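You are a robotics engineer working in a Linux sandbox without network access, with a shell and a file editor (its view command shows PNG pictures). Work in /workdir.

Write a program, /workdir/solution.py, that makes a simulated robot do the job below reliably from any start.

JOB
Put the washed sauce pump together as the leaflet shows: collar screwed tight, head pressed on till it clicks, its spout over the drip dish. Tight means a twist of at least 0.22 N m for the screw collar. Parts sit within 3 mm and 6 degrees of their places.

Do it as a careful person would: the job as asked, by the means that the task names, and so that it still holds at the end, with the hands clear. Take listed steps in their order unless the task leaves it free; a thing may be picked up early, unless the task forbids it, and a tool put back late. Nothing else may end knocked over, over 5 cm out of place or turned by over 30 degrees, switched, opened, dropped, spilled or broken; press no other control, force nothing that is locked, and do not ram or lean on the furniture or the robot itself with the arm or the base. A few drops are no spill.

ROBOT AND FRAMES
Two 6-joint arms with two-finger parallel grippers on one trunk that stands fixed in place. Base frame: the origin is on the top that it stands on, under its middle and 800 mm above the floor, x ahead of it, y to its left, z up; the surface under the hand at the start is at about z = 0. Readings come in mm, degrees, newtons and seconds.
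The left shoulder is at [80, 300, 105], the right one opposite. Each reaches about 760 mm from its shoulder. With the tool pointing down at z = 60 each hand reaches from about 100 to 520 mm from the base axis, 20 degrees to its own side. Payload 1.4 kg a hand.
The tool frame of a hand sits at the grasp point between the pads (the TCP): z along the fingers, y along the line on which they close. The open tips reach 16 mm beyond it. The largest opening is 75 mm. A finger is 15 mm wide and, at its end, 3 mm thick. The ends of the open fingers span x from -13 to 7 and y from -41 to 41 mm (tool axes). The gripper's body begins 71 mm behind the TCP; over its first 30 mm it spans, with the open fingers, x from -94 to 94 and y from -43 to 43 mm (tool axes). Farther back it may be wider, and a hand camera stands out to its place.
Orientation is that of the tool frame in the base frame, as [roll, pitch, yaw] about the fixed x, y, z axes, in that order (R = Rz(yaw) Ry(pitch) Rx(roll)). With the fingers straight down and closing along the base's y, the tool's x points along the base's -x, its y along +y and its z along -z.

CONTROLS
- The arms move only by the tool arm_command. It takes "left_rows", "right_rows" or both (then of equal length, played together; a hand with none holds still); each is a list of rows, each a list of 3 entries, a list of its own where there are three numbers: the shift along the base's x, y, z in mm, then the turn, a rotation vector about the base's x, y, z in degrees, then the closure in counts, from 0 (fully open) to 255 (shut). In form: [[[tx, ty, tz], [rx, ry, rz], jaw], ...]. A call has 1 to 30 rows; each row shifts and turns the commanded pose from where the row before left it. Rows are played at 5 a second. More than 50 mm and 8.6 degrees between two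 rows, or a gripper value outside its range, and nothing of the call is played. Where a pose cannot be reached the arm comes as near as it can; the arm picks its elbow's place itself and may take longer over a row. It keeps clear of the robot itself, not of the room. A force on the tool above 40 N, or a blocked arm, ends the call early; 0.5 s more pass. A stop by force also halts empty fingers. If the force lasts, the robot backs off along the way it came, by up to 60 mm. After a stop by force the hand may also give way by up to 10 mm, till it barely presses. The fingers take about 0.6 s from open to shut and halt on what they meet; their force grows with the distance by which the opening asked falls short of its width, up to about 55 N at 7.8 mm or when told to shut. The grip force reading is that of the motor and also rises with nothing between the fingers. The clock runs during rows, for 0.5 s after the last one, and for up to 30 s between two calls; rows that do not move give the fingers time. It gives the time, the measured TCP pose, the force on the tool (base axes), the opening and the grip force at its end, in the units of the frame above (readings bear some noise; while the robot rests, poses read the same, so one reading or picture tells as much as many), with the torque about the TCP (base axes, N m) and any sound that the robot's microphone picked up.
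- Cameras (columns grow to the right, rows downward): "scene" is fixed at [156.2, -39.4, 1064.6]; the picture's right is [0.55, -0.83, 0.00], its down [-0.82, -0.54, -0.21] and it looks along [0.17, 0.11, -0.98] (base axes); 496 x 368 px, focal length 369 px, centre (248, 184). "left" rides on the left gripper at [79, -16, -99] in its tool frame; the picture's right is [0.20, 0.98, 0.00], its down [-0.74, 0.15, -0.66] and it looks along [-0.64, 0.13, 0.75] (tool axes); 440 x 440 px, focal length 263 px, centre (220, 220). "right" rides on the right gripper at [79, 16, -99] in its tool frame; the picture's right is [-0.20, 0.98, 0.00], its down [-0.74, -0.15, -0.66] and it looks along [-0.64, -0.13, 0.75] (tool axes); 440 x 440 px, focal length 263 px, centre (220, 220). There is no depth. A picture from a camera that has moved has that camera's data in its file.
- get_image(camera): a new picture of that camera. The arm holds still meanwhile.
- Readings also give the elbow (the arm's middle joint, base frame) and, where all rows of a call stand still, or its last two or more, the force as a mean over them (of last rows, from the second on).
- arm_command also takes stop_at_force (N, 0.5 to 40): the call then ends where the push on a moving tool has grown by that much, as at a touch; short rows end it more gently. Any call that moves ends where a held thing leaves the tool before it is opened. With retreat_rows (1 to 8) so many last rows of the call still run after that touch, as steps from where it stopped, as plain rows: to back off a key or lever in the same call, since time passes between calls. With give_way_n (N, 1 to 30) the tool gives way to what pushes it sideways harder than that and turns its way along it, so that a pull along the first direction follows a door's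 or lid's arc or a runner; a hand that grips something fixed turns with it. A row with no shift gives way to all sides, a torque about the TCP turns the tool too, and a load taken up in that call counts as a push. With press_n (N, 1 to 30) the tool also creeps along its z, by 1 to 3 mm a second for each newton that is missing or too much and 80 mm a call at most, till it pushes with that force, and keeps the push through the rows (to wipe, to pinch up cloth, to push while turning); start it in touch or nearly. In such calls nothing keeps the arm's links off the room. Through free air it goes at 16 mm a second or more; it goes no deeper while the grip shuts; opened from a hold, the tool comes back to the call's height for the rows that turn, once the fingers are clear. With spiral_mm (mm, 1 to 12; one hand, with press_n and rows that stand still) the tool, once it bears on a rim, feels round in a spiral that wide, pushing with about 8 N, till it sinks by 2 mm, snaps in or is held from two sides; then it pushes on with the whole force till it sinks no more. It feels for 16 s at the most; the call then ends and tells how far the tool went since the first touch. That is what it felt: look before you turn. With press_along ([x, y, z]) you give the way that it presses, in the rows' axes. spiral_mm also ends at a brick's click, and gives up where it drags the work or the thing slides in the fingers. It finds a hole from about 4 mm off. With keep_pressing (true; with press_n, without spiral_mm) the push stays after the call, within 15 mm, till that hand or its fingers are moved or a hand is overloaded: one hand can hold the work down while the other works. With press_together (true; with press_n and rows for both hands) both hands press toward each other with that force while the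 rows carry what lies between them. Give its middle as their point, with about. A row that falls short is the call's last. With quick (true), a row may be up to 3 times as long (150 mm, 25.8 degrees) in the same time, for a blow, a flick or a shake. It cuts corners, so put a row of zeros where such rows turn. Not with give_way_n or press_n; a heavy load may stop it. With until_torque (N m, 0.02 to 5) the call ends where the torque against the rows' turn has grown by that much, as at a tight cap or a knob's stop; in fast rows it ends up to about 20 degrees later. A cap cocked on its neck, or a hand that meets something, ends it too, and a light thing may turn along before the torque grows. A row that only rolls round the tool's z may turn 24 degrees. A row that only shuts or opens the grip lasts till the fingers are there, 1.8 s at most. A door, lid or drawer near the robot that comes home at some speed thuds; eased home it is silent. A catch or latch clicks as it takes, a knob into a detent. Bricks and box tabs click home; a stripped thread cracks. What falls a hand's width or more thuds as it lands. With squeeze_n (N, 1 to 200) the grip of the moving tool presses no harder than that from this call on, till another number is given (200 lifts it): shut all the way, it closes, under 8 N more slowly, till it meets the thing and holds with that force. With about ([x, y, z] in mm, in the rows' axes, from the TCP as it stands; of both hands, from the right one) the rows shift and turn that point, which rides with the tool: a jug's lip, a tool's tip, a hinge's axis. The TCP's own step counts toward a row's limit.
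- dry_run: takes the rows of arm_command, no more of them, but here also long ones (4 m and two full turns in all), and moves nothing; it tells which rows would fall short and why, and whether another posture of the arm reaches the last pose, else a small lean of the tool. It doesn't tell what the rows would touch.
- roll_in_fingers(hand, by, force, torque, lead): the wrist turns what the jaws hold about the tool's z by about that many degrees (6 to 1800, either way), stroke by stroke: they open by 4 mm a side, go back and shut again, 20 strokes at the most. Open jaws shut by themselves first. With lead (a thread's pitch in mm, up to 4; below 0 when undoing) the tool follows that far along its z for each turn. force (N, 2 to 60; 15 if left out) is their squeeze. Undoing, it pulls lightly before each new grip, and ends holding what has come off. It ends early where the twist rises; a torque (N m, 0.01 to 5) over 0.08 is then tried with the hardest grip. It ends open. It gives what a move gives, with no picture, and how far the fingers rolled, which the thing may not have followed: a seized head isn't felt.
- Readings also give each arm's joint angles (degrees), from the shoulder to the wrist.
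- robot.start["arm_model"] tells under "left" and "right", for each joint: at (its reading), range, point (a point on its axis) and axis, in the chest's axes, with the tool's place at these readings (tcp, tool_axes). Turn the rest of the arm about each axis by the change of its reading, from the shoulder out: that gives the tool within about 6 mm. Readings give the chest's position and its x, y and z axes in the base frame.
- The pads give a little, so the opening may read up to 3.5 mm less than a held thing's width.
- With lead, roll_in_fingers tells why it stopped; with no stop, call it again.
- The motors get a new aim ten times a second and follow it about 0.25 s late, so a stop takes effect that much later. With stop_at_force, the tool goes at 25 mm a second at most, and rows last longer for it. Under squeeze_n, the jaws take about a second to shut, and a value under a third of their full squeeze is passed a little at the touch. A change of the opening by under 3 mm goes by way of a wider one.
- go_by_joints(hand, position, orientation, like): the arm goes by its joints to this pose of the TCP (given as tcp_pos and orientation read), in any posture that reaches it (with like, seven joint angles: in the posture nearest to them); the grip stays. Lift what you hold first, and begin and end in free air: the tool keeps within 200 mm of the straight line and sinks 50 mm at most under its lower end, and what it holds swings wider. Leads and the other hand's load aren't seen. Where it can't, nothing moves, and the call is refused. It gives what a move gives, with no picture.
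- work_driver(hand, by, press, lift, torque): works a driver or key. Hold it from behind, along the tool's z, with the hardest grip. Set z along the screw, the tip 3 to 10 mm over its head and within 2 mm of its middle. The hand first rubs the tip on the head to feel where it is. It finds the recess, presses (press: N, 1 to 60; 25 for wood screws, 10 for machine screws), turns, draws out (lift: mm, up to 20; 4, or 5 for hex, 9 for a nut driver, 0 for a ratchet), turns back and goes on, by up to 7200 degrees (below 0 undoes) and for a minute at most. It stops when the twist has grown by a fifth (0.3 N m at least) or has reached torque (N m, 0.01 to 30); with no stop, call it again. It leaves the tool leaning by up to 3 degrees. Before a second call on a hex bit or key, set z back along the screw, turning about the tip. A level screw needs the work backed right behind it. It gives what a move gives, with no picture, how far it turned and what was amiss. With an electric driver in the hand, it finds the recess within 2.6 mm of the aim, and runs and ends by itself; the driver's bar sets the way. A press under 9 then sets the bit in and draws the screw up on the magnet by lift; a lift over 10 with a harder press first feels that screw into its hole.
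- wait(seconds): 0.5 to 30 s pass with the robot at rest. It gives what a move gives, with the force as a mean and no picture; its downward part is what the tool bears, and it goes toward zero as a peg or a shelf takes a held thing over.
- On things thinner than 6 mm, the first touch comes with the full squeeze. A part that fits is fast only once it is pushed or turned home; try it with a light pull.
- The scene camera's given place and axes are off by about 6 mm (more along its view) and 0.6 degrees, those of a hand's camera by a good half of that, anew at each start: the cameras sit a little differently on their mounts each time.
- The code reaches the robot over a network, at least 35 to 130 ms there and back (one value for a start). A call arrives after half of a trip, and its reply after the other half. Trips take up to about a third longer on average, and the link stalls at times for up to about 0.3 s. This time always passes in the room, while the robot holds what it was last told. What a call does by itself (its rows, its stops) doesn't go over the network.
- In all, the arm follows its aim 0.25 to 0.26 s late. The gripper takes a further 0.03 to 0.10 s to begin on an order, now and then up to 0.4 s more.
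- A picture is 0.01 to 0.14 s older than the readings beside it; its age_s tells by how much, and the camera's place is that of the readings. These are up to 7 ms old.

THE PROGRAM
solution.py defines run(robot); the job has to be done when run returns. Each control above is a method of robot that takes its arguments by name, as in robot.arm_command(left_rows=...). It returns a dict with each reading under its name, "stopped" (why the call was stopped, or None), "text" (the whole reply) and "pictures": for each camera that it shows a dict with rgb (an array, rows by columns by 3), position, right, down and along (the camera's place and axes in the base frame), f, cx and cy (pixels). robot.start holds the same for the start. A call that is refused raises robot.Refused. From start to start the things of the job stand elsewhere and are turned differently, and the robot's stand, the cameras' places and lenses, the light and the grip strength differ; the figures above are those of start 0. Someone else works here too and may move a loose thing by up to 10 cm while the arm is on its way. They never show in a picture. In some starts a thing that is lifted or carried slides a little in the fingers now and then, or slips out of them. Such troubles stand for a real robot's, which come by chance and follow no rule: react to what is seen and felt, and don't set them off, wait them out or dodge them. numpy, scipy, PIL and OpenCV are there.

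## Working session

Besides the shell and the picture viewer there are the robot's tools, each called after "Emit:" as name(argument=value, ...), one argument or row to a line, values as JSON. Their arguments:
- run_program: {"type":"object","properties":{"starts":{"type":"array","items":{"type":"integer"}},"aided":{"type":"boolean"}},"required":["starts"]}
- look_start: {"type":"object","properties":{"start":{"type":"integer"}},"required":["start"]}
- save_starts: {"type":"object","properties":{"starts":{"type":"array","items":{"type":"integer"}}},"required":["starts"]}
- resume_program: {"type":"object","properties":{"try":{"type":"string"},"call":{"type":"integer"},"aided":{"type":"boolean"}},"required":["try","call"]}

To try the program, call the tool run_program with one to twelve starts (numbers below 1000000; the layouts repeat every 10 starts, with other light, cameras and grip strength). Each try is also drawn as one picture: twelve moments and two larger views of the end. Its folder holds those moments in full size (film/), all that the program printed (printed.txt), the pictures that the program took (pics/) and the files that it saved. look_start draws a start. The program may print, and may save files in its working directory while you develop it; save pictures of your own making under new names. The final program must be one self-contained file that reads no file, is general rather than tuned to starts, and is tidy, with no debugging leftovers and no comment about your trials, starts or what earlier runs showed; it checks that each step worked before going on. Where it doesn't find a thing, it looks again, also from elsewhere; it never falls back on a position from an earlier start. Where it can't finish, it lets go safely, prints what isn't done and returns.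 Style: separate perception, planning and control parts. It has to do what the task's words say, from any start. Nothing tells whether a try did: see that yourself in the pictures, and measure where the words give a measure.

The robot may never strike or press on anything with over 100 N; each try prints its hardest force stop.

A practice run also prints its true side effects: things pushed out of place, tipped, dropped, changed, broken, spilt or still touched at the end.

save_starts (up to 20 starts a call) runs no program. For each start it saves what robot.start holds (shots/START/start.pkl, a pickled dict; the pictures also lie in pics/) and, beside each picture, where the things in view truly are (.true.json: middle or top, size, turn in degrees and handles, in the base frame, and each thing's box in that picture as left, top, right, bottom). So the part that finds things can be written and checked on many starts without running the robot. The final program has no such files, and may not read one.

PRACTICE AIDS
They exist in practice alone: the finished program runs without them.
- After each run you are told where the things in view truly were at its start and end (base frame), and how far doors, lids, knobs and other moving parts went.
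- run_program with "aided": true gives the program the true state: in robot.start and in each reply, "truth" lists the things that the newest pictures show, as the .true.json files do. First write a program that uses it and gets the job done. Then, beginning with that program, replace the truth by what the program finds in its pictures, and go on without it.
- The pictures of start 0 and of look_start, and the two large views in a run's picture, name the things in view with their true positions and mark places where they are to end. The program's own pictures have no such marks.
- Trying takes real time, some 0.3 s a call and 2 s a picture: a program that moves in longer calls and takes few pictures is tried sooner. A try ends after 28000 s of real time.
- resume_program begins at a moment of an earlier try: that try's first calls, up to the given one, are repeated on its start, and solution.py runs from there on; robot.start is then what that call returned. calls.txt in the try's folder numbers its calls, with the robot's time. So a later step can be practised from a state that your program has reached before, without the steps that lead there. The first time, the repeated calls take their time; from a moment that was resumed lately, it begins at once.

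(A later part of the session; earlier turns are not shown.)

Emit:
run_program(
  starts=[30,31,32,34,35,36,38,39],
  aided=true,
)

```text
start 30: the program ran to its end; ended at 782 s after 362 calls; force stops 0; side effects: none; picture: runs/012_start30/film.png
truly, at the start (base frame, mm): sauce pump stand middle [314.0, -145.0, 97.0], turned -97.0 degrees; pump lid middle [509.0, 227.0, 68.0], turned 60.0 degrees; pump barrel middle [524.0, -59.0, 63.0], turned -173.0 degrees; return spring middle [398.0, 302.0, 68.0], turned -128.0 degrees; piston middle [470.0, -85.0, 86.0], turned -155.0 degrees; drip dish middle [284.0, 197.0, 64.0], turned 83.0 degrees; screw collar middle [283.0, 19.0, 63.0], turned 178.0 degrees; pump head middle [370.0, 205.0, 80.0], turned 0.0 degrees; bun bottom middle [421.0, -317.0, 28.0]; dial middle [340.0, 400.0, 96.0], turned to 0.0 degrees (shut 0.0, open 355.0); bun bottom middle [318.0, -318.0, 28.0]; kitchen timer middle [340.0, 400.0, 65.0], turned -65.0 degrees; pump drying board middle [392.0, 140.0, 66.0], turned -90.0 degrees; tomato slice middle [445.0, -430.0, 22.0]; tongs middle [557.0, 389.0, 63.0], turned -2.0 degrees; tomato slice middle [310.0, -444.0, 22.0]
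truly, at the end (base frame, mm): sauce pump stand middle [311.0, -138.0, 97.0], turned -103.0 degrees; pump lid middle [343.0, -147.0, 152.0], turned -103.0 degrees; piston middle [342.0, -149.0, 179.0], turned -125.0 degrees; drip dish middle [261.0, -125.0, 66.0], turned 77.0 degrees; screw collar middle [343.0, -148.0, 165.0], turned -177.0 degrees; pump head middle [310.0, -142.0, 217.0], turned -104.0 degrees; tomato slice middle [310.0, -444.0, 22.0]; bun bottom middle [318.0, -318.0, 28.0]; dial middle [340.0, 400.0, 96.0], turned to 0.0 degrees (shut 0.0, open 355.0); bamboo board middle [376.0, -480.0, 10.0], turned -85.0 degrees; lettuce leaf middle [337.0, -546.0, 21.0], its own corners [[312.0, -495.0, 19.0], [286.0, -579.0, 21.0], [377.0, -574.0, 27.0], [376.0, -499.0, 23.0]], 100% lying open; lettuce leaf middle [338.0, -551.0, 25.0], its own corners [[297.0, -515.0, 23.0], [289.0, -568.0, 23.0], [372.0, -599.0, 38.0], [371.0, -513.0, 26.0]], 100% lying open; bun bottom middle [421.0, -317.0, 28.0]; tomato slice middle [445.0, -430.0, 22.0]; kitchen timer middle [340.0, 400.0, 65.0], turned -65.0 degrees; bun top middle [341.0, -663.0, 31.0]
truly, parts that move: dial turns from 0 (shut) to 355 (open) degrees: 0 at the start, 0 to 0 on the way, 0 at the end

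start 31: the program ran to its end; ended at 943 s after 407 calls; force stops 0; side effects: none; picture: runs/012_start31/film.png
truly, at the start (base frame, mm): sauce pump stand middle [233.0, -108.0, 96.0], turned 24.0 degrees; pump lid middle [403.0, 266.0, 69.0], turned 68.0 degrees; pump barrel middle [366.0, -30.0, 92.0], turned -47.0 degrees; valve ball middle [302.0, 101.0, 61.0], turned -164.0 degrees; return spring middle [255.0, 365.0, 68.0], turned 106.0 degrees; piston middle [427.0, 24.0, 86.0], turned -86.0 degrees; drip dish middle [202.0, 252.0, 64.0], turned -89.0 degrees; screw collar middle [179.0, 85.0, 64.0], turned 17.0 degrees; pump head middle [270.0, 257.0, 80.0], turned 1.0 degrees; bun bottom middle [321.0, -267.0, 28.0]; tomato slice middle [345.0, -380.0, 22.0]; pump drying board middle [293.0, 193.0, 66.0], turned -89.0 degrees; tongs middle [457.0, 439.0, 63.0], turned -2.0 degrees; part-fried beef patty middle [597.0, -278.0, 68.0]; bamboo board middle [276.0, -430.0, 10.0], turned -85.0 degrees; dial middle [240.0, 450.0, 96.0], turned to 0.0 degrees (shut 0.0, open 355.0)
truly, at the end (base frame, mm): sauce pump stand middle [233.0, -109.0, 96.0], turned 23.0 degrees; pump lid middle [221.0, -83.0, 153.0], turned 22.0 degrees; piston middle [221.0, -85.0, 180.0], turned -33.0 degrees; drip dish middle [252.0, -157.0, 62.0], turned -157.0 degrees; screw collar middle [221.0, -83.0, 165.0], turned 82.0 degrees; pump head middle [235.0, -119.0, 213.0], turned 24.0 degrees; tomato slice middle [210.0, -394.0, 22.0]; bamboo board middle [276.0, -430.0, 10.0], turned -85.0 degrees; tomato slice middle [345.0, -380.0, 22.0]; lettuce leaf middle [238.0, -501.0, 25.0], its own corners [[197.0, -465.0, 23.0], [189.0, -518.0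, 23.0], [272.0, -549.0, 38.0], [271.0, -463.0, 26.0]], 100% lying open; lettuce leaf middle [237.0, -496.0, 21.0], its own corners [[212.0, -445.0, 19.0], [186.0, -529.0, 21.0], [277.0, -524.0, 27.0], [276.0, -449.0, 23.0]], 100% lying open; bun bottom middle [321.0, -267.0, 28.0]; dial middle [240.0, 450.0, 96.0], turned to 0.0 degrees (shut 0.0, open 355.0); bun top middle [241.0, -613.0, 31.0]; kitchen timer middle [240.0, 450.0, 65.0], turned -65.0 degrees; pump drying board middle [294.0, 190.0, 66.0], turned -89.0 degrees
truly, parts that move: dial turns from 0 (shut) to 355 (open) degrees: 0 at the start, 0 to 0 on the way, 0 at the end; drip tray slides from 0 (shut) to 85 (open) mm: 0 at the start, 0 to 0 on the way, 0 at the end

start 32: the program ran to its end; ended at 815 s after 386 calls; force stops 0; side effects: none; picture: runs/012_start32/film.png
truly, at the start (base frame, mm): sauce pump stand middle [340.0, -124.0, 98.0], turned -128.0 degrees; pump lid middle [410.0, 195.0, 69.0], turned -90.0 degrees; pump barrel middle [517.0, 109.0, 92.0], turned -21.0 degrees; return spring middle [321.0, 75.0, 74.0], turned -168.0 degrees; piston middle [460.0, 85.0, 92.0], turned -33.0 degrees; drip dish middle [244.0, 276.0, 63.0], turned 100.0 degrees; screw collar middle [228.0, 66.0, 64.0], turned 145.0 degrees; pump head middle [320.0, 205.0, 80.0], turned 0.0 degrees; bun bottom middle [371.0, -317.0, 28.0]; tongs middle [507.0, 389.0, 63.0], turned -2.0 degrees; dial middle [290.0, 400.0, 96.0], turned to 0.0 degrees (shut 0.0, open 355.0); kitchen timer middle [290.0, 400.0, 65.0], turned -65.0 degrees; bun bottom middle [268.0, -318.0, 28.0]; tomato slice middle [395.0, -430.0, 22.0]; pump drying board middle [342.0, 140.0, 66.0],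 turned -90.0 degrees; tomato slice middle [260.0, -444.0, 22.0]
truly, at the end (base frame, mm): sauce pump stand middle [340.0, -125.0, 98.0], turned -128.0 degrees; pump lid middle [365.0, -148.0, 153.0], turned -129.0 degrees; piston middle [364.0, -150.0, 180.0], turned -11.0 degrees; drip dish middle [299.0, -93.0, 68.0], turned 52.0 degrees; screw collar middle [365.0, -148.0, 165.0], turned 133.0 degrees; pump head middle [337.0, -133.0, 219.0], turned -127.0 degrees; bun bottom middle [268.0, -318.0, 28.0]; bun bottom middle [371.0, -317.0, 28.0]; bamboo board middle [326.0, -480.0, 10.0], turned -85.0 degrees; tomato slice middle [395.0, -430.0, 22.0]; lettuce leaf middle [287.0, -546.0, 21.0], its own corners [[262.0, -495.0, 19.0], [236.0, -579.0, 21.0], [327.0, -574.0, 27.0], [326.0, -499.0, 23.0]], 100% lying open; lettuce leaf middle [288.0, -551.0, 25.0], its own corners [[247.0, -515.0, 23.0], [239.0, -568.0, 23.0], [322.0, -599.0, 38.0], [321.0, -513.0, 26.0]], 100% lying open; dial middle [290.0, 400.0, 96.0], turned to 0.0 degrees (shut 0.0, open 355.0); kitchen timer middle [290.0, 400.0, 65.0], turned -65.0 degrees; bun top middle [291.0, -663.0, 31.0]; pump drying board middle [342.0, 140.0, 66.0], turned -90.0 degrees
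truly, parts that move: dial turns from 0 (shut) to 355 (open) degrees: 0 at the start, 0 to 0 on the way, 0 at the end; drip tray slides from 0 (shut) to 85 (open) mm: 0 at the start, 0 to 0 on the way, 0 at the end

start 34: the program ran to its end; ended at 615 s after 277 calls; force stops 0; side effects: none; picture: runs/012_start34/film.png
truly, at the start (base frame, mm): sauce pump stand middle [313.0, -106.0, 98.0], turned 174.0 degrees; pump lid middle [453.0, 203.0, 69.0], turned -92.0 degrees; pump barrel middle [551.0, -20.0, 92.0], turned -71.0 degrees; valve ball middle [378.0, 217.0, 61.0], turned -59.0 degrees; return spring middle [337.0, 128.0, 74.0], turned 172.0 degrees; piston middle [572.0, 33.0, 86.0], turned 144.0 degrees; drip dish middle [266.0, 186.0, 64.0], turned -99.0 degrees; screw collar middle [282.0, 55.0, 64.0], turned 126.0 degrees; pump head middle [312.0, 297.0, 62.0], turned -78.0 degrees; bun bottom middle [421.0, -317.0, 28.0]; dial middle [340.0, 400.0, 96.0], turned to 0.0 degrees (shut 0.0, open 355.0); bun bottom middle [318.0, -318.0, 28.0]; kitchen timer middle [340.0, 400.0, 65.0], turned -65.0 degrees; pump drying board middle [383.0, 150.0, 66.0], turned -92.0 degrees; tomato slice middle [445.0, -430.0, 22.0]; tongs middle [557.0, 389.0, 63.0], turned -2.0 degrees
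truly, at the end (base frame, mm): sauce pump stand middle [313.0, -106.0, 98.0], turned 174.0 degrees; pump lid middle [311.0, -138.0, 153.0], turned 173.0 degrees; pump barrel middle [311.0, -139.0, 127.0], turned -79.0 degrees; valve ball middle [407.0, 209.0, 61.0], turned -63.0 degrees; return spring middle [351.0, 76.0, 63.0], turned -171.0 degrees; piston middle [572.0, 33.0, 86.0], turned 144.0 degrees; drip dish middle [318.0, -54.0, 67.0], turned 175.0 degrees; screw collar middle [308.0, 50.0, 64.0], turned 124.0 degrees; pump head middle [312.0, 297.0, 62.0], turned -78.0 degrees; tomato slice middle [310.0, -444.0, 22.0]; bun bottom middle [318.0, -318.0, 28.0]; bamboo board middle [376.0, -480.0, 10.0], turned -85.0 degrees; dial middle [340.0, 400.0, 96.0], turned to 0.0 degrees (shut 0.0, open 355.0); lettuce leaf middle [337.0, -546.0, 21.0], its own corners [[312.0, -495.0, 19.0], [286.0, -579.0, 21.0], [377.0, -574.0, 27.0], [376.0, -499.0, 23.0]], 100% lying open; lettuce leaf middle [338.0, -551.0, 25.0], its own corners [[297.0, -515.0, 23.0], [289.0, -568.0, 23.0], [372.0, -599.0, 38.0], [371.0, -513.0, 26.0]], 100% lying open; bun bottom middle [421.0, -317.0, 28.0]
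truly, parts that move: dial turns from 0 (shut) to 355 (open) degrees: 0 at the start, 0 to 0 on the way, 0 at the end
Stopped: the ball is not where it was. Not done: fit the ball, fit the spring, fit the piston, fit the collar, screw the collar tight, fit the head, turn the spout over the dish.

start 35: the program ran to its end; ended at 984 s after 429 calls; force stops 0; side effects: none; picture: runs/012_start35/film.png
truly, at the start (base frame, mm): sauce pump stand middle [325.0, -211.0, 96.0], turned -27.0 degrees; pump lid middle [410.0, 145.0, 69.0], turned -90.0 degrees; pump barrel middle [496.0, -133.0, 92.0], turned -111.0 degrees; valve ball middle [263.0, -67.0, 55.0], turned 144.0 degrees; return spring middle [354.0, 255.0, 68.0], turned 176.0 degrees; piston middle [509.0, -68.0, 86.0], turned 45.0 degrees; drip dish middle [271.0, 264.0, 58.0], turned 4.0 degrees; screw collar middle [232.0, 60.0, 64.0], turned -91.0 degrees; pump head middle [283.0, 149.0, 68.0], turned 100.0 degrees; bun bottom middle [371.0, -367.0, 28.0]; dial middle [290.0, 350.0, 96.0], turned to 0.0 degrees (shut 0.0, open 355.0); tongs middle [507.0, 339.0, 63.0], turned -2.0 degrees; kitchen timer middle [290.0, 350.0, 65.0], turned -65.0 degrees; bun bottom middle [268.0, -368.0, 28.0]; tomato slice middle [395.0, -480.0, 22.0]; pump drying board middle [342.0, 90.0, 66.0], turned -90.0 degrees
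truly, at the end (base frame, mm): sauce pump stand middle [325.0, -211.0, 96.0], turned -27.0 degrees; pump lid middle [339.0, -187.0, 153.0], turned 152.0 degrees; piston middle [340.0, -190.0, 180.0], turned 65.0 degrees; drip dish middle [302.0, -256.0, 62.0], turned 153.0 degrees; screw collar middle [340.0, -188.0, 166.0], turned -108.0 degrees; pump head middle [325.0, -223.0, 213.0], turned -26.0 degrees; bun bottom middle [268.0, -368.0, 28.0]; tomato slice middle [260.0, -494.0, 22.0]; bun bottom middle [371.0, -367.0, 28.0]; dial middle [290.0, 350.0, 96.0], turned to 0.0 degrees (shut 0.0, open 355.0); tomato slice middle [395.0, -480.0, 22.0]; bamboo board middle [326.0, -530.0, 10.0], turned -85.0 degrees; kitchen timer middle [290.0, 350.0, 65.0], turned -65.0 degrees; lettuce leaf middle [287.0, -596.0, 21.0], its own corners [[262.0, -545.0, 19.0], [236.0, -629.0, 21.0], [327.0, -624.0, 27.0], [326.0, -549.0, 23.0]], 100% lying open; lettuce leaf middle [288.0, -601.0, 25.0], its own corners [[247.0, -565.0, 23.0], [239.0, -618.0, 23.0], [322.0, -649.0, 38.0], [321.0, -563.0, 26.0]], 100% lying open; tongs middle [507.0, 339.0, 63.0], turned -2.0 degrees
truly, parts that move: dial turns from 0 (shut) to 355 (open) degrees: 0 at the start, 0 to 0 on the way, 0 at the end

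start 36: the program ran to its end; ended at 881 s after 392 calls; force stops 0; side effects: none; picture: runs/012_start36/film.png
truly, at the start (base frame, mm): sauce pump stand middle [252.0, -130.0, 98.0], turned -90.0 degrees; pump lid middle [360.0, 145.0, 69.0], turned -90.0 degrees; pump barrel middle [437.0, -91.0, 92.0], turned 108.0 degrees; return spring middle [184.0, 97.0, 74.0], turned -106.0 degrees; piston middle [475.0, 17.0, 86.0], turned 68.0 degrees; drip dish middle [199.0, 231.0, 62.0], turned -12.0 degrees; screw collar middle [204.0, 15.0, 64.0], turned -90.0 degrees; pump head middle [270.0, 155.0, 80.0], turned 0.0 degrees; tongs middle [457.0, 339.0, 63.0], turned -2.0 degrees; bun bottom middle [321.0, -367.0, 28.0]; bun bottom middle [218.0, -368.0, 28.0]; tomato slice middle [345.0, -480.0, 22.0]; part-fried beef patty middle [597.0, -378.0, 68.0]; pump drying board middle [292.0, 90.0, 66.0], turned -90.0 degrees; bamboo board middle [276.0, -530.0, 10.0], turned -85.0 degrees; tomato slice middle [210.0, -494.0, 22.0]
truly, at the end (base frame, mm): sauce pump stand middle [251.0, -130.0, 98.0], turned -90.0 degrees; pump lid middle [284.0, -130.0, 154.0], turned -90.0 degrees; piston middle [284.0, -129.0, 180.0], turned 131.0 degrees; drip dish middle [200.0, -130.0, 66.0], turned -89.0 degrees; screw collar middle [284.0, -130.0, 166.0], turned -164.0 degrees; pump head middle [251.0, -129.0, 219.0], turned -91.0 degrees; bun bottom middle [218.0, -368.0, 28.0]; bun bottom middle [321.0, -367.0, 28.0]; tomato slice middle [210.0, -494.0, 22.0]; tomato slice middle [345.0, -480.0, 22.0]; dial middle [240.0, 350.0, 96.0], turned to 0.0 degrees (shut 0.0, open 355.0); bamboo board middle [276.0, -530.0, 10.0], turned -85.0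 degrees; kitchen timer middle [240.0, 350.0, 65.0], turned -65.0 degrees; lettuce leaf middle [237.0, -596.0, 21.0], its own corners [[212.0, -545.0, 19.0], [186.0, -629.0, 21.0], [277.0, -624.0, 27.0], [276.0, -549.0, 23.0]], 100% lying open; lettuce leaf middle [238.0, -601.0, 25.0], its own corners [[197.0, -565.0, 23.0], [189.0, -618.0, 23.0], [272.0, -649.0, 38.0], [271.0, -563.0, 26.0]], 100% lying open; tongs middle [457.0, 339.0, 63.0], turned -2.0 degrees
truly, parts that move: drip tray slides from 0 (shut) to 85 (open) mm: 0 at the start, 0 to 0 on the way, 0 at the end; dial turns from 0 (shut) to 355 (open) degrees: 0 at the start, 0 to 0 on the way, 0 at the end

start 38: the program ran to its end; ended at 848 s after 394 calls; force stops 0; side effects: none; picture: runs/012_start38/film.png
truly, at the start (base frame, mm): sauce pump stand middle [255.0, -137.0, 98.0], turned -88.0 degrees; pump lid middle [377.0, 163.0, 69.0], turned -151.0 degrees; pump barrel middle [438.0, -104.0, 92.0], turned 124.0 degrees; return spring middle [265.0, 278.0, 68.0], turned 178.0 degrees; piston middle [458.0, -32.0, 86.0], turned 66.0 degrees; drip dish middle [202.0, 150.0, 64.0], turned -90.0 degrees; screw collar middle [194.0, 254.0, 58.0], turned 56.0 degrees; pump head middle [270.0, 155.0, 80.0], turned 0.0 degrees; tongs middle [457.0, 339.0, 63.0], turned -2.0 degrees; bun bottom middle [321.0, -367.0, 28.0]; dial middle [240.0, 350.0, 96.0], turned to 0.0 degrees (shut 0.0, open 355.0); kitchen timer middle [240.0, 350.0, 65.0], turned -65.0 degrees; tomato slice middle [345.0, -480.0, 22.0]; part-fried beef patty middle [597.0, -378.0, 68.0]; pump drying board middle [292.0, 90.0, 66.0], turned -90.0 degrees; bamboo board middle [276.0, -530.0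, 10.0], turned -85.0 degrees
truly, at the end (base frame, mm): sauce pump stand middle [255.0, -137.0, 98.0], turned -88.0 degrees; pump lid middle [287.0, -136.0, 154.0], turned 91.0 degrees; piston middle [287.0, -136.0, 180.0], turned 27.0 degrees; drip dish middle [203.0, -139.0, 66.0], turned -89.0 degrees; screw collar middle [287.0, -136.0, 166.0], turned -41.0 degrees; pump head middle [254.0, -137.0, 219.0], turned -89.0 degrees; bun bottom middle [218.0, -368.0, 28.0]; bun bottom middle [321.0, -367.0, 28.0]; dial middle [240.0, 350.0, 96.0], turned to 0.0 degrees (shut 0.0, open 355.0); tomato slice middle [210.0, -494.0, 22.0]; tomato slice middle [345.0, -480.0, 22.0]; bamboo board middle [276.0, -530.0, 10.0], turned -85.0 degrees; kitchen timer middle [240.0, 350.0, 65.0], turned -65.0 degrees; lettuce leaf middle [237.0, -596.0, 21.0], its own corners [[212.0, -545.0, 19.0], [186.0, -629.0, 21.0], [277.0, -624.0, 27.0], [276.0, -549.0, 23.0]], 100% lying open; lettuce leaf middle [238.0, -601.0, 25.0], its own corners [[197.0, -565.0, 23.0], [189.0, -618.0, 23.0], [272.0, -649.0, 38.0], [271.0, -563.0, 26.0]], 100% lying open; tongs middle [457.0, 339.0, 63.0], turned -2.0 degrees
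truly, parts that move: dial turns from 0 (shut) to 355 (open) degrees: 0 at the start, 0 to 0 on the way, 0 at the end; drip tray slides from 0 (shut) to 85 (open) mm: 0 at the start, 0 to 0 on the way, 0 at the end

start 39: the program ran to its end; ended at 891 s after 410 calls; force stops 0; side effects: none; picture: runs/012_start39/film.png
truly, at the start (base frame, mm): sauce pump stand middle [232.0, -123.0, 98.0], turned -94.0 degrees; pump lid middle [360.0, 145.0, 69.0], turned -90.0 degrees; pump barrel middle [416.0, -14.0, 98.0], turned 42.0 degrees; return spring middle [256.0, 67.0, 74.0], turned 153.0 degrees; piston middle [342.0, 43.0, 92.0], turned 129.0 degrees; drip dish middle [205.0, 188.0, 64.0], turned -91.0 degrees; screw collar middle [171.0, 13.0, 64.0], turned -48.0 degrees; pump head middle [270.0, 155.0, 80.0], turned 0.0 degrees; tongs middle [457.0, 339.0, 63.0], turned -2.0 degrees; bun bottom middle [321.0, -367.0, 28.0]; bun bottom middle [218.0, -368.0, 28.0]; tomato slice middle [345.0, -480.0, 22.0]; part-fried beef patty middle [597.0, -378.0, 68.0]; pump drying board middle [292.0, 90.0, 66.0], turned -90.0 degrees; bamboo board middle [276.0, -530.0, 10.0], turned -85.0 degrees; tomato slice middle [210.0, -494.0, 22.0]
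truly, at the end (base frame, mm): sauce pump stand middle [232.0, -123.0, 98.0], turned -94.0 degrees; pump lid middle [263.0, -125.0, 154.0], turned -95.0 degrees; piston middle [263.0, -126.0, 180.0], turned 160.0 degrees; drip dish middle [180.0, -118.0, 66.0], turned 87.0 degrees; screw collar middle [263.0, -125.0, 166.0], turned -41.0 degrees; pump head middle [230.0, -122.0, 218.0], turned -96.0 degrees; bun bottom middle [218.0, -368.0, 28.0]; bun bottom middle [321.0, -367.0, 28.0]; tomato slice middle [210.0, -494.0, 22.0]; dial middle [240.0, 350.0, 96.0], turned to 0.0 degrees (shut 0.0, open 355.0); tomato slice middle [345.0, -480.0, 22.0]; bamboo board middle [276.0, -530.0, 10.0], turned -85.0 degrees; kitchen timer middle [240.0, 350.0, 65.0], turned -65.0 degrees; lettuce leaf middle [237.0, -596.0, 21.0], its own corners [[212.0, -545.0, 19.0], [186.0, -629.0, 21.0], [277.0, -624.0, 27.0], [276.0, -549.0, 23.0]], 100% lying open; lettuce leaf middle [238.0, -601.0, 25.0], its own corners [[197.0, -565.0, 23.0], [189.0, -618.0, 23.0], [272.0, -649.0, 38.0], [271.0, -563.0, 26.0]], 100% lying open; tongs middle [457.0, 339.0, 63.0], turned -2.0 degrees
truly, parts that move: drip tray slides from 0 (shut) to 85 (open) mm: 0 at the start, 0 to 0 on the way, 0 at the end; dial turns from 0 (shut) to 355 (open) degrees: 0 at the start, 0 to 0 on the way, 0 at the end
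```

```bash
cd /workdir
for s in 30 31 32 34 35 36 38 39; do echo "== $s"; grep -h "!!\|UPSET\|END\|recover" runs/012_start$s/trace.txt | cut -c1-130 | awk '{k=$3" "$4" "$5" "$6; if(k!=p)print; p=k}' | head -30; done
```

```text
== 30
 53  146     !! NoWay the right camera has no view of that
 89  209   UPSET lid (-0.5 -0.3 0.7) (-0.2 0.5 -0.3)
114  259   UPSET stand (1.4 -0.7 0.6) (0.2 0.2 2.2)
115  259   UPSET stand (-0.8 0.7 -0.7) (-0.3 -0.4 -2.4)
162  354     UPSET spring (3.5 -0.1 3.6) (0.1 0.8 -0.0)
318  694   UPSET head (1.9 2.3 0.1) (0.2 0.0 -3.1)
325  712   UPSET stand (0.3 3.4 0.0) (0.6 -0.3 -2.5)
340  744    UPSET stand (0.2 2.1 -0.1) (-0.7 -0.1 -0.5)
345  749   UPSET head (-2.6 0.6 0.9) (1.1 1.6 3.0)
362  782 END cpu 155.15512486 MB 1933
== 31
 71  186   !! Lost the dish is not where it was
 71  186 recover .
120  319   UPSET stand (0.1 1.9 0.1) (-0.3 0.0 0.6)
123  322     UPSET stand (-0.4 -0.6 0.3) (-0.5 -0.2 -0.3)
128  331   UPSET stand (-0.6 0.4 0.9) (0.2 0.2 -0.0)
144  364     !! NoWay the right camera has no view of that
270  614  UPSET collar (0.2 -0.1 0.0) (0.1 12.5 1.1)
281  637   UPSET stand (1.1 -0.0 -0.1) (-0.5 -0.2 0.2)
393  912     UPSET head (2.9 0.1 -3.0) (-0.0 6.5 0.1)
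400  929    UPSET head (-2.3 0.1 2.4) (-0.2 -7.8 0.2)
407  943 END cpu 184.657109207 MB 1832
== 32
166  364    UPSET stand (0.0 1.0 -0.4) (0.4 -0.1 -0.1)
190  406     UPSET stand (-0.7 1.9 -1.4) (0.1 -0.1 -0.0)
212  446     UPSET piston (1.4 0.0 1.2) (-0.0 0.7 0.0)
212  446     UPSET stand (-2.4 1.3 -0.6) (0.2 0.1 0.0)
237  499   UPSET stand (0.3 -1.2 0.3) (0.4 -0.6 -0.4)
246  516   UPSET collar (0.2 -0.1 0.1) (0.1 2.1 -0.0)
246  516   UPSET stand (-1.0 0.6 0.3) (-0.3 0.3 0.4)
334  716   UPSET stand (1.2 0.5 0.0) (0.3 0.1 -2.2)
371  786   UPSET head (2.1 -0.1 0.8) (1.0 -1.3 -1.9)
386  815 END cpu 140.773392108 MB 1829
== 34
 54  145   UPSET stand (-2.2 -2.3 -0.2) (0.4 0.2 -0.3)
 57  149     UPSET stand (1.0 1.2 0.6) (-0.2 -0.3 0.6)
 72  172   UPSET stand (0.9 -2.0 -0.4) (-0.2 -0.1 -0.3)
 73  172   UPSET stand (0.0 1.6 0.1) (-0.7 -0.6 -0.4)
 89  206   UPSET lid (-0.3 0.3 0.8) (0.0 0.2 1.3)
101  227   UPSET lid (-0.0 -0.0 -0.0) (0.4 -0.4 0.8)
101  227   UPSET stand (0.4 0.6 -0.1) (-0.4 -0.2 -0.1)
138  295   !! Lost the ball is not where it was
138  295 recover .
159  338   !! Lost the ball is not where it was
159  338 recover .
185  396   !! Lost the ball is not where it was
185  396 recover .
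203  435   !! Lost the ball is not where it was
203  435 recover .
226  492   !! Lost the ball is not where it was
226  492 recover .
249  544   !! Lost the ball is not where it was
249  544 recover .
274  604   !! Lost the ball is not where it was
277  615 END cpu 126.146590847 MB 292
== 35
 79  223   UPSET stand (1.4 1.1 0.2) (-0.5 0.4 -0.2)
 82  226     UPSET stand (0.1 1.9 0.8) (0.2 0.0 -0.2)
 83  226     UPSET stand (-2.7 -1.0 -0.7) (0.4 0.6 0.4)
106  277    !! Stopped stopped in row 9 (right hand): the held thing left the tool; the commanded pose is now the measured one
106  277 recover .
140  356     UPSET stand (2.0 -0.1 -0.2) (-0.6 -0.2 0.7)
242  570     UPSET piston (1.2 -0.0 -3.3) (0.0 0.5 -0.0)
249  589   UPSET stand (0.0 -0.3 -0.0) (-1.5 -0.3 -0.3)
263  618   !! Stopped stopped in row 11 (right hand): the held thing left the tool; the commanded pose is now the measured one
263  618 recover .
303  704   UPSET collar (-0.4 -0.0 0.7) (0.1 1.5 -0.1)
389  898   UPSET head (-0.8 1.6 -0.2) (0.0 0.0 -3.0)
411  942     UPSET head (1.8 0.3 -2.7) (-1.0 1.3 -0.1)
422  970    UPSET stand (-0.5 2.5 -0.1) (-1.2 -0.4 -0.5)
426  976   UPSET head (4.3 -6.2 0.1) (0.9 1.5 -3.8)
429  984 END cpu 184.227978454 MB 1924
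== 36
 54  146   UPSET dish (1.4 0.2 1.8) (0.1 5.5 0.6)
 54  146   UPSET stand (1.3 0.6 0.1) (0.2 0.8 0.1)
 63  157   UPSET dish (-0.2 -0.1 -1.3) (0.0 2.1 -0.3)
 77  188   !! Stopped stopped in row 11 (right hand): the held thing left the tool; the commanded pose is now the measured one
 77  188 recover .
160  355  UPSET stand (-0.4 -0.4 0.1) (-0.5 0.2 -0.6)
232  522   !! Lost the collar is not where it was
232  522 recover .
326  734  UPSET stand (0.7 -0.5 -0.4) (-0.3 -0.4 -0.7)
392  881 END cpu 153.465603779 MB 1936
== 38
 51  142     !! NoWay the right camera has no view of that
 52  142   UPSET stand (0.3 -0.1 0.1) (0.0 0.8 -0.1)
112  250     UPSET stand (-0.1 3.2 -0.8) (0.2 0.1 0.1)
129  284   !! Lost the ball is not where it was
129  284 recover .
211  463   UPSET piston (-0.9 -0.3 2.3) (0.2 -2.2 -0.1)
378  812     UPSET head (4.0 0.0 0.5) (0.1 -0.6 0.2)
387  834    UPSET head (-4.2 0.0 -1.0) (-0.2 0.2 -0.2)
388  834    UPSET head (2.5 0.1 -3.7) (-0.1 6.3 0.0)
394  848 END cpu 146.917427794 MB 2001
== 39
 71  183   UPSET stand (2.5 -0.5 -0.3) (0.2 0.0 0.7)
103  244     UPSET stand (-1.5 0.7 0.2) (-0.2 0.3 -0.1)
126  290   UPSET lid (0.4 0.0 -0.3) (-2.6 0.2 -3.4)
130  294     UPSET lid (-0.9 -0.1 -0.1) (0.4 -0.3 0.3)
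130  294     UPSET stand (0.9 -2.4 -0.3) (-0.6 -0.2 0.2)
153  339  UPSET barrel (1.4 -1.3 -1.4) (0.7 2.7 -0.4)
157  346   UPSET barrel (-1.3 -0.0 0.8) (0.0 -2.2 -0.0)
184  407     !! NoWay the right camera has no view of that
379  835   UPSET head (-1.2 -0.2 1.2) (-0.0 -1.1 -0.4)
391  856    UPSET head (2.2 0.0 -1.6) (-0.1 2.5 -0.1)
410  891 END cpu 152.652575529 MB 1936
```

View /workdir/runs/012_start30/film.png

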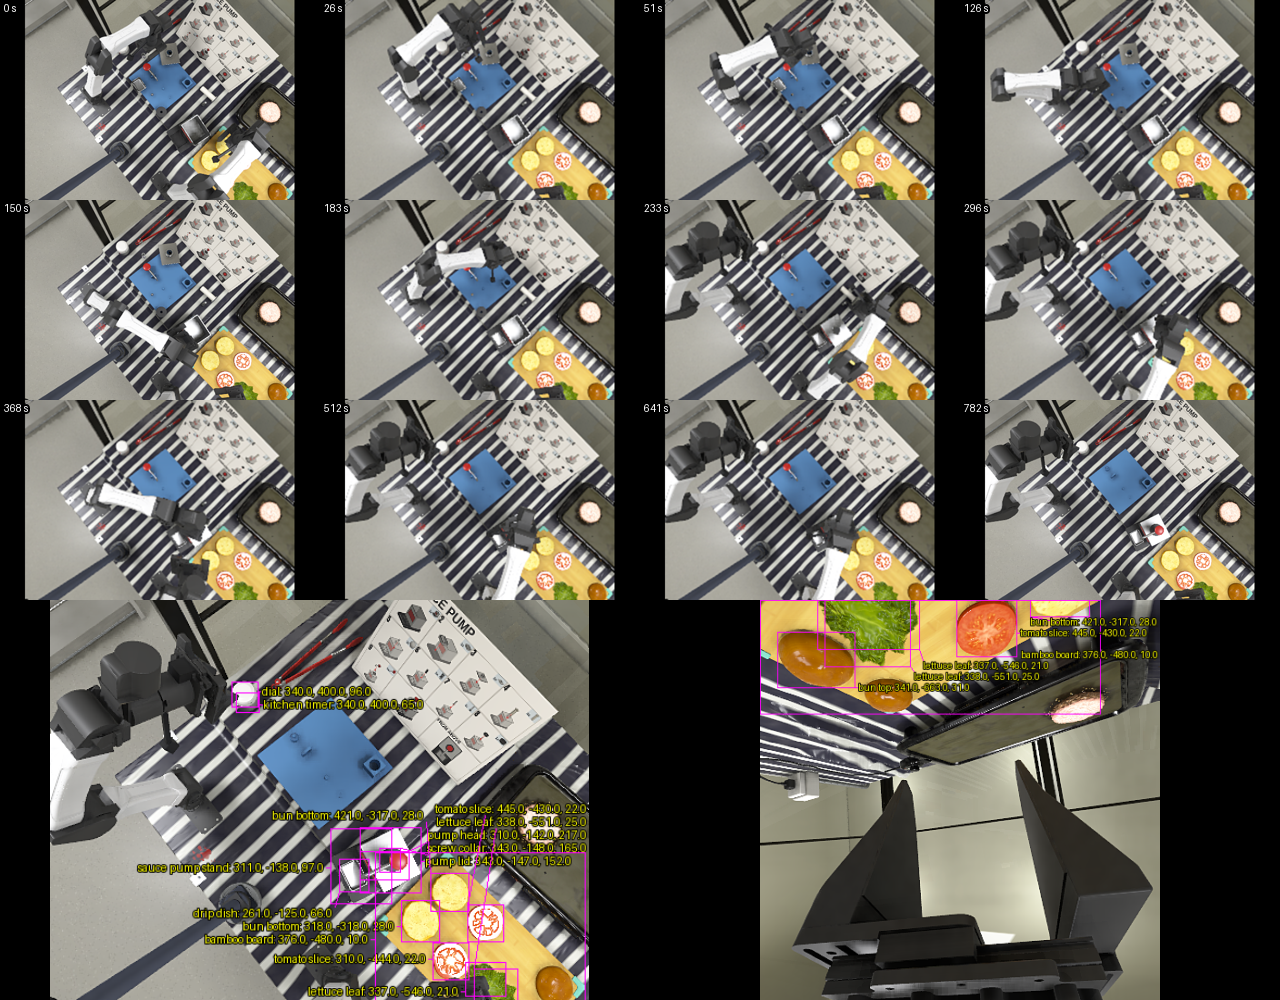

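```bash
cd /workdir; cat dev/t.sh; ls runs/012_start30; sed -n '/tighten/,$p' runs/012_start30/trace.txt | cut -c1-210 | head -120
```

```text
# t.sh RUN_START from to [width]
awk -v a=$2 -v b=$3 '$1>=a && $1<=b' /workdir/runs/$1/trace.txt | grep -v "truth\|-> release\|plan_view\|-> bring\|-> post_\| post_obs" | sed 's/^ *\([0-9]*\) *[0-9]* */\1 /; s/ T ([^)]*)//' | cut -c1-${4:-150}
calls.txt
film
film.png
ov
pics
printed.txt
raw
solution.py
tape.pkl
trace.txt
287  620  tighten right .
288  623   . r 10 at (340.5 -146.6 172.8) lag (-11.2 -8.2 -3.1) (-2.3 2.4 2.2) F (-1.4 -1.0 1.1) T (-0.25 0.27 0.14) gap 51.0 55.3   
288  623   bear (-0.02 0.05 -2.00) (-0.01 0.01 -0.46) => (1.40 1.00 -1.10) (0.24 -0.26 -0.14)
289  626   . r 10 at (339.5 -147.6 172.6) lag (4.2 5.4 6.1) (1.2 -1.7 2.4) F (0.1 0.4 3.0) T (-0.14 0.05 0.13) gap 51.0 54.8   
289  626   bear (-0.02 0.05 -2.00) (-0.01 0.01 -0.46) => (-0.10 -0.40 -3.00) (0.14 -0.06 -0.13)
290  628   . r 10 at (339.6 -147.6 172.7) lag (2.1 7.0 4.7) (1.2 -1.1 3.5) F (-1.2 0.0 1.0) T (-0.23 0.10 0.28) gap 51.0 55.0   
290  628   bear (-0.02 0.05 -2.00) (-0.01 0.01 -0.46) => (1.20 -0.00 -1.00) (0.23 -0.10 -0.28)
291  631   . r 10 at (339.1 -148.4 172.1) lag (13.1 14.0 9.6) (3.2 -4.0 3.1) F (0.2 1.8 2.7) T (-0.07 -0.06 0.31) gap 51.0 54.6   
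291  631   bear (-0.02 0.05 -2.00) (-0.01 0.01 -0.46) => (-0.20 -1.80 -2.70) (0.08 0.05 -0.31)
292  633   . r 10 at (339.4 -147.9 172.3) lag (7.6 6.7 7.2) (1.3 -2.5 3.2) F (1.6 2.2 4.3) T (-0.31 0.18 0.28) gap 51.0 55.1   
292  633   bear (-0.02 0.05 -2.00) (-0.01 0.01 -0.46) => (-1.60 -2.20 -4.30) (0.32 -0.19 -0.28)
293  636   . r 10 at (339.7 -147.5 172.5) lag (-2.0 0.7 2.1) (-0.3 0.0 3.7) F (0.2 0.5 2.9) T (-0.19 0.18 0.33) gap 51.0 55.2   
293  636   bear (-0.02 0.05 -2.00) (-0.01 0.01 -0.46) => (-0.20 -0.50 -2.90) (0.19 -0.18 -0.33)
294  638   . r 10 at (339.6 -147.6 172.6) lag (-0.2 2.5 2.3) (0.1 -0.5 3.6) F (0.1 1.2 2.6) T (-0.18 0.13 0.30) gap 51.0 55.2   
294  638   bear (-0.02 0.05 -2.00) (-0.01 0.01 -0.46) => (-0.10 -1.20 -2.60) (0.18 -0.13 -0.30)
295  641   . r 10 at (339.5 -147.4 172.5) lag (0.3 1.1 2.3) (-0.3 -0.7 3.7) F (-0.3 0.2 2.5) T (-0.17 0.21 0.32) gap 51.0 54.8   
295  641   bear (-0.02 0.05 -2.00) (-0.01 0.01 -0.46) => (0.30 -0.20 -2.50) (0.17 -0.21 -0.32)
296  644   . r 10 at (339.2 -147.1 172.7) lag (5.5 2.0 0.0) (0.3 -1.3 1.3) F (-1.0 -0.6 0.4) T (0.04 -0.22 0.11) gap 51.0 55.4   
296  644   bear => (1.00 0.60 -0.40) (-0.04 0.22 -0.11)
296  644  -> tighten False 
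297  645  . r 3 at (335.7 -147.8 172.0) lag (1.9 1.3 -0.8) (-0.0 -0.6 0.8) F (0.2 -0.2 0.7) T (-0.01 -0.03 0.05) gap 74.9 0.1   
298  650  . r 24 at (341.8 -152.3 171.2) lag (1.4 -0.6 -1.8) (0.1 0.1 0.7) F (-2.7 -0.6 -2.4) T (-0.04 -0.04 -0.02) gap 74.9 0.1   
299  652  . r 3 at (340.2 -152.1 171.0) lag (-1.6 0.2 -0.2) (-0.1 0.3 0.0) F (1.5 0.0 0.8) T (-0.05 0.06 0.06) gap 49.9 54.2   
300  653  . r 1 at (339.2 -151.4 171.6) lag (-1.4 1.0 4.7) (0.3 -0.3 0.6) F (5.1 0.1 5.6) T (-0.28 0.48 0.29) gap 49.9 55.0   
301  654  . r 17 at (338.0 -149.6 171.5) lag (0.2 -4.8 5.6) (2.2 -6.9 108.3) F (-0.4 1.2 -1.2) T (0.08 -0.01 -0.19) gap 49.9 55.4 {'until_torque': 0.3} stopped in row 3 (right hand): the torque grew by the amou
302  654  look r boar:0.64/66 stan:NO lid:0.57/72 head:0.67/48 dish:0.65/72 pist:NO coll:0.66/64
302  654  tighten right .
303  657   . r 10 at (337.9 -150.0 170.7) lag (4.7 1.7 6.0) (0.4 -2.6 1.8) F (0.1 -0.7 1.5) T (0.12 -0.25 0.08) gap 49.9 55.2   
303  657   bear (-0.03 0.03 -2.00) (-0.01 0.01 -0.46) => (-0.10 0.70 -1.50) (-0.12 0.25 -0.08)
304  660   . r 10 at (339.0 -151.5 170.9) lag (-0.3 3.3 5.5) (0.9 -1.5 2.6) F (-2.4 -0.6 0.7) T (0.20 -0.23 0.15) gap 49.9 54.8   
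304  660   bear (-0.03 0.03 -2.00) (-0.01 0.01 -0.46) => (2.40 0.60 -0.70) (-0.20 0.24 -0.14)
305  662   . r 10 at (338.6 -151.7 171.1) lag (10.1 6.1 8.0) (1.4 -4.2 3.7) F (0.8 0.2 1.8) T (0.15 -0.25 0.30) gap 49.9 55.0   
305  662   bear (-0.03 0.03 -2.00) (-0.01 0.01 -0.46) => (-0.80 -0.20 -1.80) (-0.14 0.25 -0.30)
306  665   . r 10 at (339.2 -151.8 171.1) lag (-0.9 2.9 5.1) (0.4 -1.6 3.7) F (-0.8 -0.1 0.9) T (-0.01 -0.19 0.31) gap 49.9 54.7   
306  665   bear (-0.03 0.03 -2.00) (-0.01 0.01 -0.46) => (0.80 0.10 -0.90) (0.01 0.19 -0.31)
307  667   . r 10 at (339.1 -152.0 170.8) lag (0.6 5.4 6.9) (1.2 -2.3 4.1) F (-2.1 -0.2 1.6) T (0.02 -0.29 0.35) gap 49.9 54.7   
307  667   bear (-0.03 0.03 -2.00) (-0.01 0.01 -0.46) => (2.10 0.20 -1.60) (-0.01 0.29 -0.34)
308  670   . r 10 at (338.8 -152.1 171.0) lag (6.8 7.3 7.6) (1.6 -3.6 4.1) F (0.2 1.1 2.0) T (0.20 -0.25 0.30) gap 49.9 54.9   
308  670   bear (-0.03 0.03 -2.00) (-0.01 0.01 -0.46) => (-0.20 -1.10 -2.00) (-0.19 0.25 -0.30)
309  672   . r 10 at (338.5 -151.1 171.1) lag (-2.1 0.8 3.4) (-0.3 -1.4 3.8) F (-0.9 -1.4 0.6) T (0.09 -0.18 0.35) gap 49.9 55.2   
309  672   bear (-0.03 0.03 -2.00) (-0.01 0.01 -0.46) => (0.90 1.40 -0.60) (-0.09 0.18 -0.35)
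310  675   . r 10 at (338.7 -151.8 170.9) lag (1.5 6.4 6.7) (1.2 -2.5 4.3) F (0.6 0.0 2.8) T (0.02 -0.27 0.39) gap 49.9 54.2   
310  675   bear (-0.03 0.03 -2.00) (-0.01 0.01 -0.46) => (-0.60 -0.00 -2.80) (-0.00 0.27 -0.39)
311  678   . r 10 at (339.2 -151.5 171.3) lag (-12.0 0.2 -3.1) (-0.5 2.5 1.7) F (-1.5 0.0 -1.8) T (0.12 -0.06 0.07) gap 49.9 54.6   
311  678   bear => (1.50 -0.00 1.80) (-0.13 0.06 -0.06)
311  678  -> tighten True 
312  680  . r 6 at (345.4 -152.1 173.2) lag (-5.7 -0.5 -1.1) (-0.5 1.0 1.2) F (-0.6 0.2 -1.8) T (-0.01 0.11 0.00) gap 73.4 0.2   
313  682  . r 10 at (342.7 -168.2 204.5) lag (1.2 -1.3 -0.2) (-0.6 -0.5 0.8) F (0.1 -0.3 -0.2) T (0.01 -0.02 0.02) gap 73.4 0.1   
313  682 fit head
313  682  plan_transfer head .
313  682  -> plan_transfer [left m14.0 w39 b4 lean-50,None] 0.4s
313  682  take head left m14.0 w39 b4 lean-50
314  687   . r 18 at (250.6 -398.0 290.6) lag (0.9 -1.0 -0.6) (-0.5 0.9 0.7) F (0.9 0.5 0.3) T (-0.01 0.00 0.00) gap 73.4 0.1   
315  690   . l 15 at (331.0 204.9 127.8) lag (-0.5 -0.1 2.5) (-0.1 -0.2 0.3) F (0.4 1.3 0.4) T (0.02 0.04 0.00) gap 60.9 0.1   
316  690   look l boar:0.92/59 head:NO
316  690   shows head True
317  694   . l 14 at (347.8 224.4 106.7) lag (-0.9 -0.1 1.8) (0.4 -0.0 0.2) F (-1.0 -0.1 -1.1) T (-0.03 0.00 -0.04) gap 60.9 0.1   
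318  694   UPSET head (1.9 2.3 0.1) (0.2 0.0 -3.1)
318  694   look l head:0.66/106~(2.2 2.6 0.1 2.9)
319  697   . l 11 at (362.4 239.5 91.7) lag (0.6 -1.0 0.6) (-0.2 -0.4 -0.0) F (0.7 -0.8 0.9) T (0.02 0.03 0.01) gap 60.9 0.1   
320  699   . l 5 at (362.2 239.9 91.2) lag (0.4 -0.6 0.1) (-0.1 -0.3 0.0) F (-0.4 -0.6 -0.5) T (0.02 -0.01 -0.02) gap 37.6 48.7   
320  699  lift head 45.00
321  702   . l 11 at (362.3 240.5 135.1) lag (0.4 -0.0 -1.0) (-0.2 0.1 0.1) F (-2.7 2.3 -2.8) T (0.00 -0.06 0.05) gap 37.6 48.3   
321  702  -> lift None head 
322  702  look l boar:0.93/44 head:0.73/100~(-0.8 1.0 -0.3 1.5)
322  702  insert head
322  702   bring head stand (0.0 32.0 152.0)(0.0 0.0)0 13 0 1
323  709    . l 19 at (339.6 -142.6 260.8) lag (2.1 0.9 0.2) (0.0 0.3 0.5) F (0.0 -0.2 1.0) T (0.03 -0.03 0.03) gap 37.6 48.1   
323  709   -> bring None head@(-1.8 2.1 32.2)(-0.3 -0.0)1 
323  709   post_observer head@(-1.8 2.1 32.2)(-0.3 -0.0)1 13 0
323  709    plan_view right head . . .
324  712    . r 12 at (290.2 -259.8 301.2) lag (0.2 -2.0 0.3) (-1.1 -0.2 0.0) F (-0.2 0.1 -0.8) T (-0.01 0.02 -0.02) gap 73.4 0.1   
324  712   -> post_observer [left,right] head@(-1.7 2.0 32.0)(-0.3 -0.0)1 
325  712   UPSET stand (0.3 3.4 0.0) (0.6 -0.3 -2.5)
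325  712   look l lid:0.93/40 head:0.69/99 pist:NO coll:0.85/73
326  712   look r boar:0.64/66 lid:0.81/36 head:0.71/63~(1.0 -0.1 -1.3 0.8) pist:NO coll:0.79/80
326  712   enter head@(-3.0 1.2 32.3)(-0.3 -0.8)2 13 0 [left,right]
326  712    align head@(-3.0 1.2 32.3)(-0.3 -0.8)2 20.00 [left,right]
327  716     . l 12 at (338.7 -145.2 245.2) lag (0.3 -0.6 -3.2) (0.2 0.4 -0.0) F (-0.5 0.2 -0.7) T (-0.04 0.02 -0.05) gap 37.6 48.3   
328  716     look l lid:0.77/48 head:0.64/99 pist:NO coll:0.83/90
329  716     look r boar:0.67/66 lid:0.79/38 head:NO pist:NO coll:0.81/81
330  719     . l 11 at (336.6 -144.3 248.9) lag (-1.8 0.1 0.3) (0.0 0.1 -0.1) F (-2.0 4.8 -2.7) T (-0.01 0.03 -0.05) gap 37.6 47.9   
331  722     . l 11 at (340.3 -144.3 247.4) lag (2.0 0.1 -1.1) (-0.0 0.0 0.1) F (3.2 -6.6 5.0) T (0.08 -0.06 0.06) gap 37.6 48.3   
332  724     . l 11 at (337.7 -144.0 250.4) lag (-0.7 0.3 1.9) (0.1 -0.1 -0.1) F (-0.9 1.5 -2.1) T (0.02 -0.04 0.02) gap 37.6 48.1   
333  727     . l 11 at (338.8 -144.3 246.2) lag (0.5 0.1 -2.3) (-0.0 0.0 0.2) F (-1.1 2.2 -2.3) T (-0.02 -0.03 0.02) gap 37.6 47.7   
333  727    -> align None head@(-0.1 0.4 17.6)(-0.0 -0.0)0 
333  727    sink head@(-0.1 0.4 17.6)(-0.0 -0.0)0 5 9
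334  730     . l 10 at (339.5 -145.2 237.5) lag (1.1 -1.3 4.1) (-0.7 -0.5 0.2) F (1.7 -2.6 0.9) T (0.04 0.00 0.02) gap 37.6 48.2   
335  732     . l 6 at (338.6 -143.9 237.2) lag (1.2 -1.3 5.2) (-0.6 -0.4 0.1) F (-0.2 2.5 -1.6) T (-0.05 -0.04 -0.02) gap 37.6 48.3   
335  732    -> sink True head@(0.1 0.4 8.7)(0.6 -0.5)0 
335  732   -> enter None head@(0.1 0.4 8.7)(0.6 -0.5)0 
335  732   press_head head@(0.1 0.4 8.7)(0.6 -0.5)0 [left,right]
336  734    . l 12 at (337.9 -136.3 232.0) lag (9.7 -23.5 50.4) (-10.1 -5.6 -0.4) F (0.7 -1.2 5.7) T (-0.06 -0.03 0.01) gap 37.6 48.1   
336  734    bear (0.03 0.20 -5.00) => (-0.70 1.20 -5.70) (-0.00 0.01 -0.01)
337  737    . l 10 at (338.5 -137.2 228.8) lag (14.7 -33.5 71.3) (-14.1 -8.0 -0.5) F (0.1 -1.3 7.8) T (-0.04 0.00 -0.02) gap 37.6 48.0   
337  737    bear (0.06 0.40 -9.99) => (-0.10 1.30 -7.80) (0.02 -0.01 0.02)
338  740    . l 11 at (337.5 -138.6 222.5) lag (27.6 -52.5 98.9) (-20.8 -12.3 -0.2) F (-0.2 -0.9 15.3) T (-0.02 -0.04 0.04) gap 37.6 48.1   snap
338  740    bear (0.08 0.56 -13.99) => (0.20 0.90 -15.30) (0.01 -0.01 -0.04)
339  744    . l 17 at (339.3 -140.8 229.0) lag (0.8 -3.2 7.8) (-1.4 -0.6 -0.1) F (-1.0 0.9 -0.4) T (-0.07 -0.08 0.00) gap 37.6 48.0   
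339  744    bear => (1.00 -0.90 0.40) (0.09 0.10 0.00)
340  744    UPSET stand (0.2 2.1 -0.1) (-0.7 -0.1 -0.5)
340  744    look l lid:0.82/57 head:0.72/99 coll:0.74/94
341  744    look r boar:0.65/55 lid:0.82/39 head:NO pist:NO coll:0.82/80
341  744   -> press_head None head@(0.5 1.8 0.2)(-0.6 1.1)1 
341  744   release head@(0.5 1.8 0.2)(-0.6 1.1)1
342  746    . l 6 at (338.3 -139.8 223.2) lag (-0.1 -1.6 2.2) (-0.6 -0.1 -0.2) F (1.1 -1.6 0.7) T (0.01 -0.03 0.01) gap 61.7 0.1   
343  749    . l 10 at (323.2 -120.9 249.6) lag (0.7 -0.9 2.1) (-0.0 -0.0 -0.2) F (-2.7 4.9 -4.4) T (-0.04 -0.03 0.01) gap 61.7 0.1   
343  749   -> release None head 
344  749   look l stan:0.90/30~(-0.1 -1.3 -0.0 0.6) lid:NO head:0.75/106~(2.3 -1.8 -1.2 1.5) pist:NO coll:0.65/95
345  749   UPSET head (-2.6 0.6 0.9) (1.1 1.6 3.0)
345  749   look r boar:0.69/61 lid:0.71/38 head:0.73/105~(-4.1 0.4 0.8 4.7) pist:NO coll:0.75/81
345  749  -> insert None head 
345  749   truth stand [311.0, -138.0, 97.0] -103.0 2 belief off (-2.6 4.1 2.1) rel (308.5 -132.1 49.1)(2.1 -0.1)-103
345  749   truth lid [343.0, -147.0, 152.0] -103.0 2 belief off (-3.1 4.1 1.8) rel (-0.0 32.2 90.5)(-0.6 -0.5)1
345  749   truth barrel [343.0, -147.0, 126.0] -21.0 2 belief off (-3.9 4.3 1.1) rel (0.7 -0.4 -56.2)(-0.1 -0.0)160
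345  749   truth spring [342.0, -148.0, 122.0] 107.0 2
345  749   truth piston [342.0, -149.0, 179.0] -119.0 2 belief off (-1.7 5.0 1.7) rel (0.1 -0.1 60.1)(0.3 0.7)0
345  749   truth dish [261.0, -125.0, 66.0] 77.0 2 belief off (-2.6 3.4 -0.0) rel (0.4 -51.3 6.6)(-0.2 -0.2)-180
345  749   truth collar [343.0, -147.0, 165.0] -177.0 2 belief off (-3.1 3.4 1.1) rel (0.4 0.1 16.8)(0.2 -0.2)120
345  749   truth head [309.0, -146.0, 217.0] -98.0 6 belief off (-0.8 5.4 0.1) rel (-2.1 34.0 152.2)(0.4 4.1)6
```

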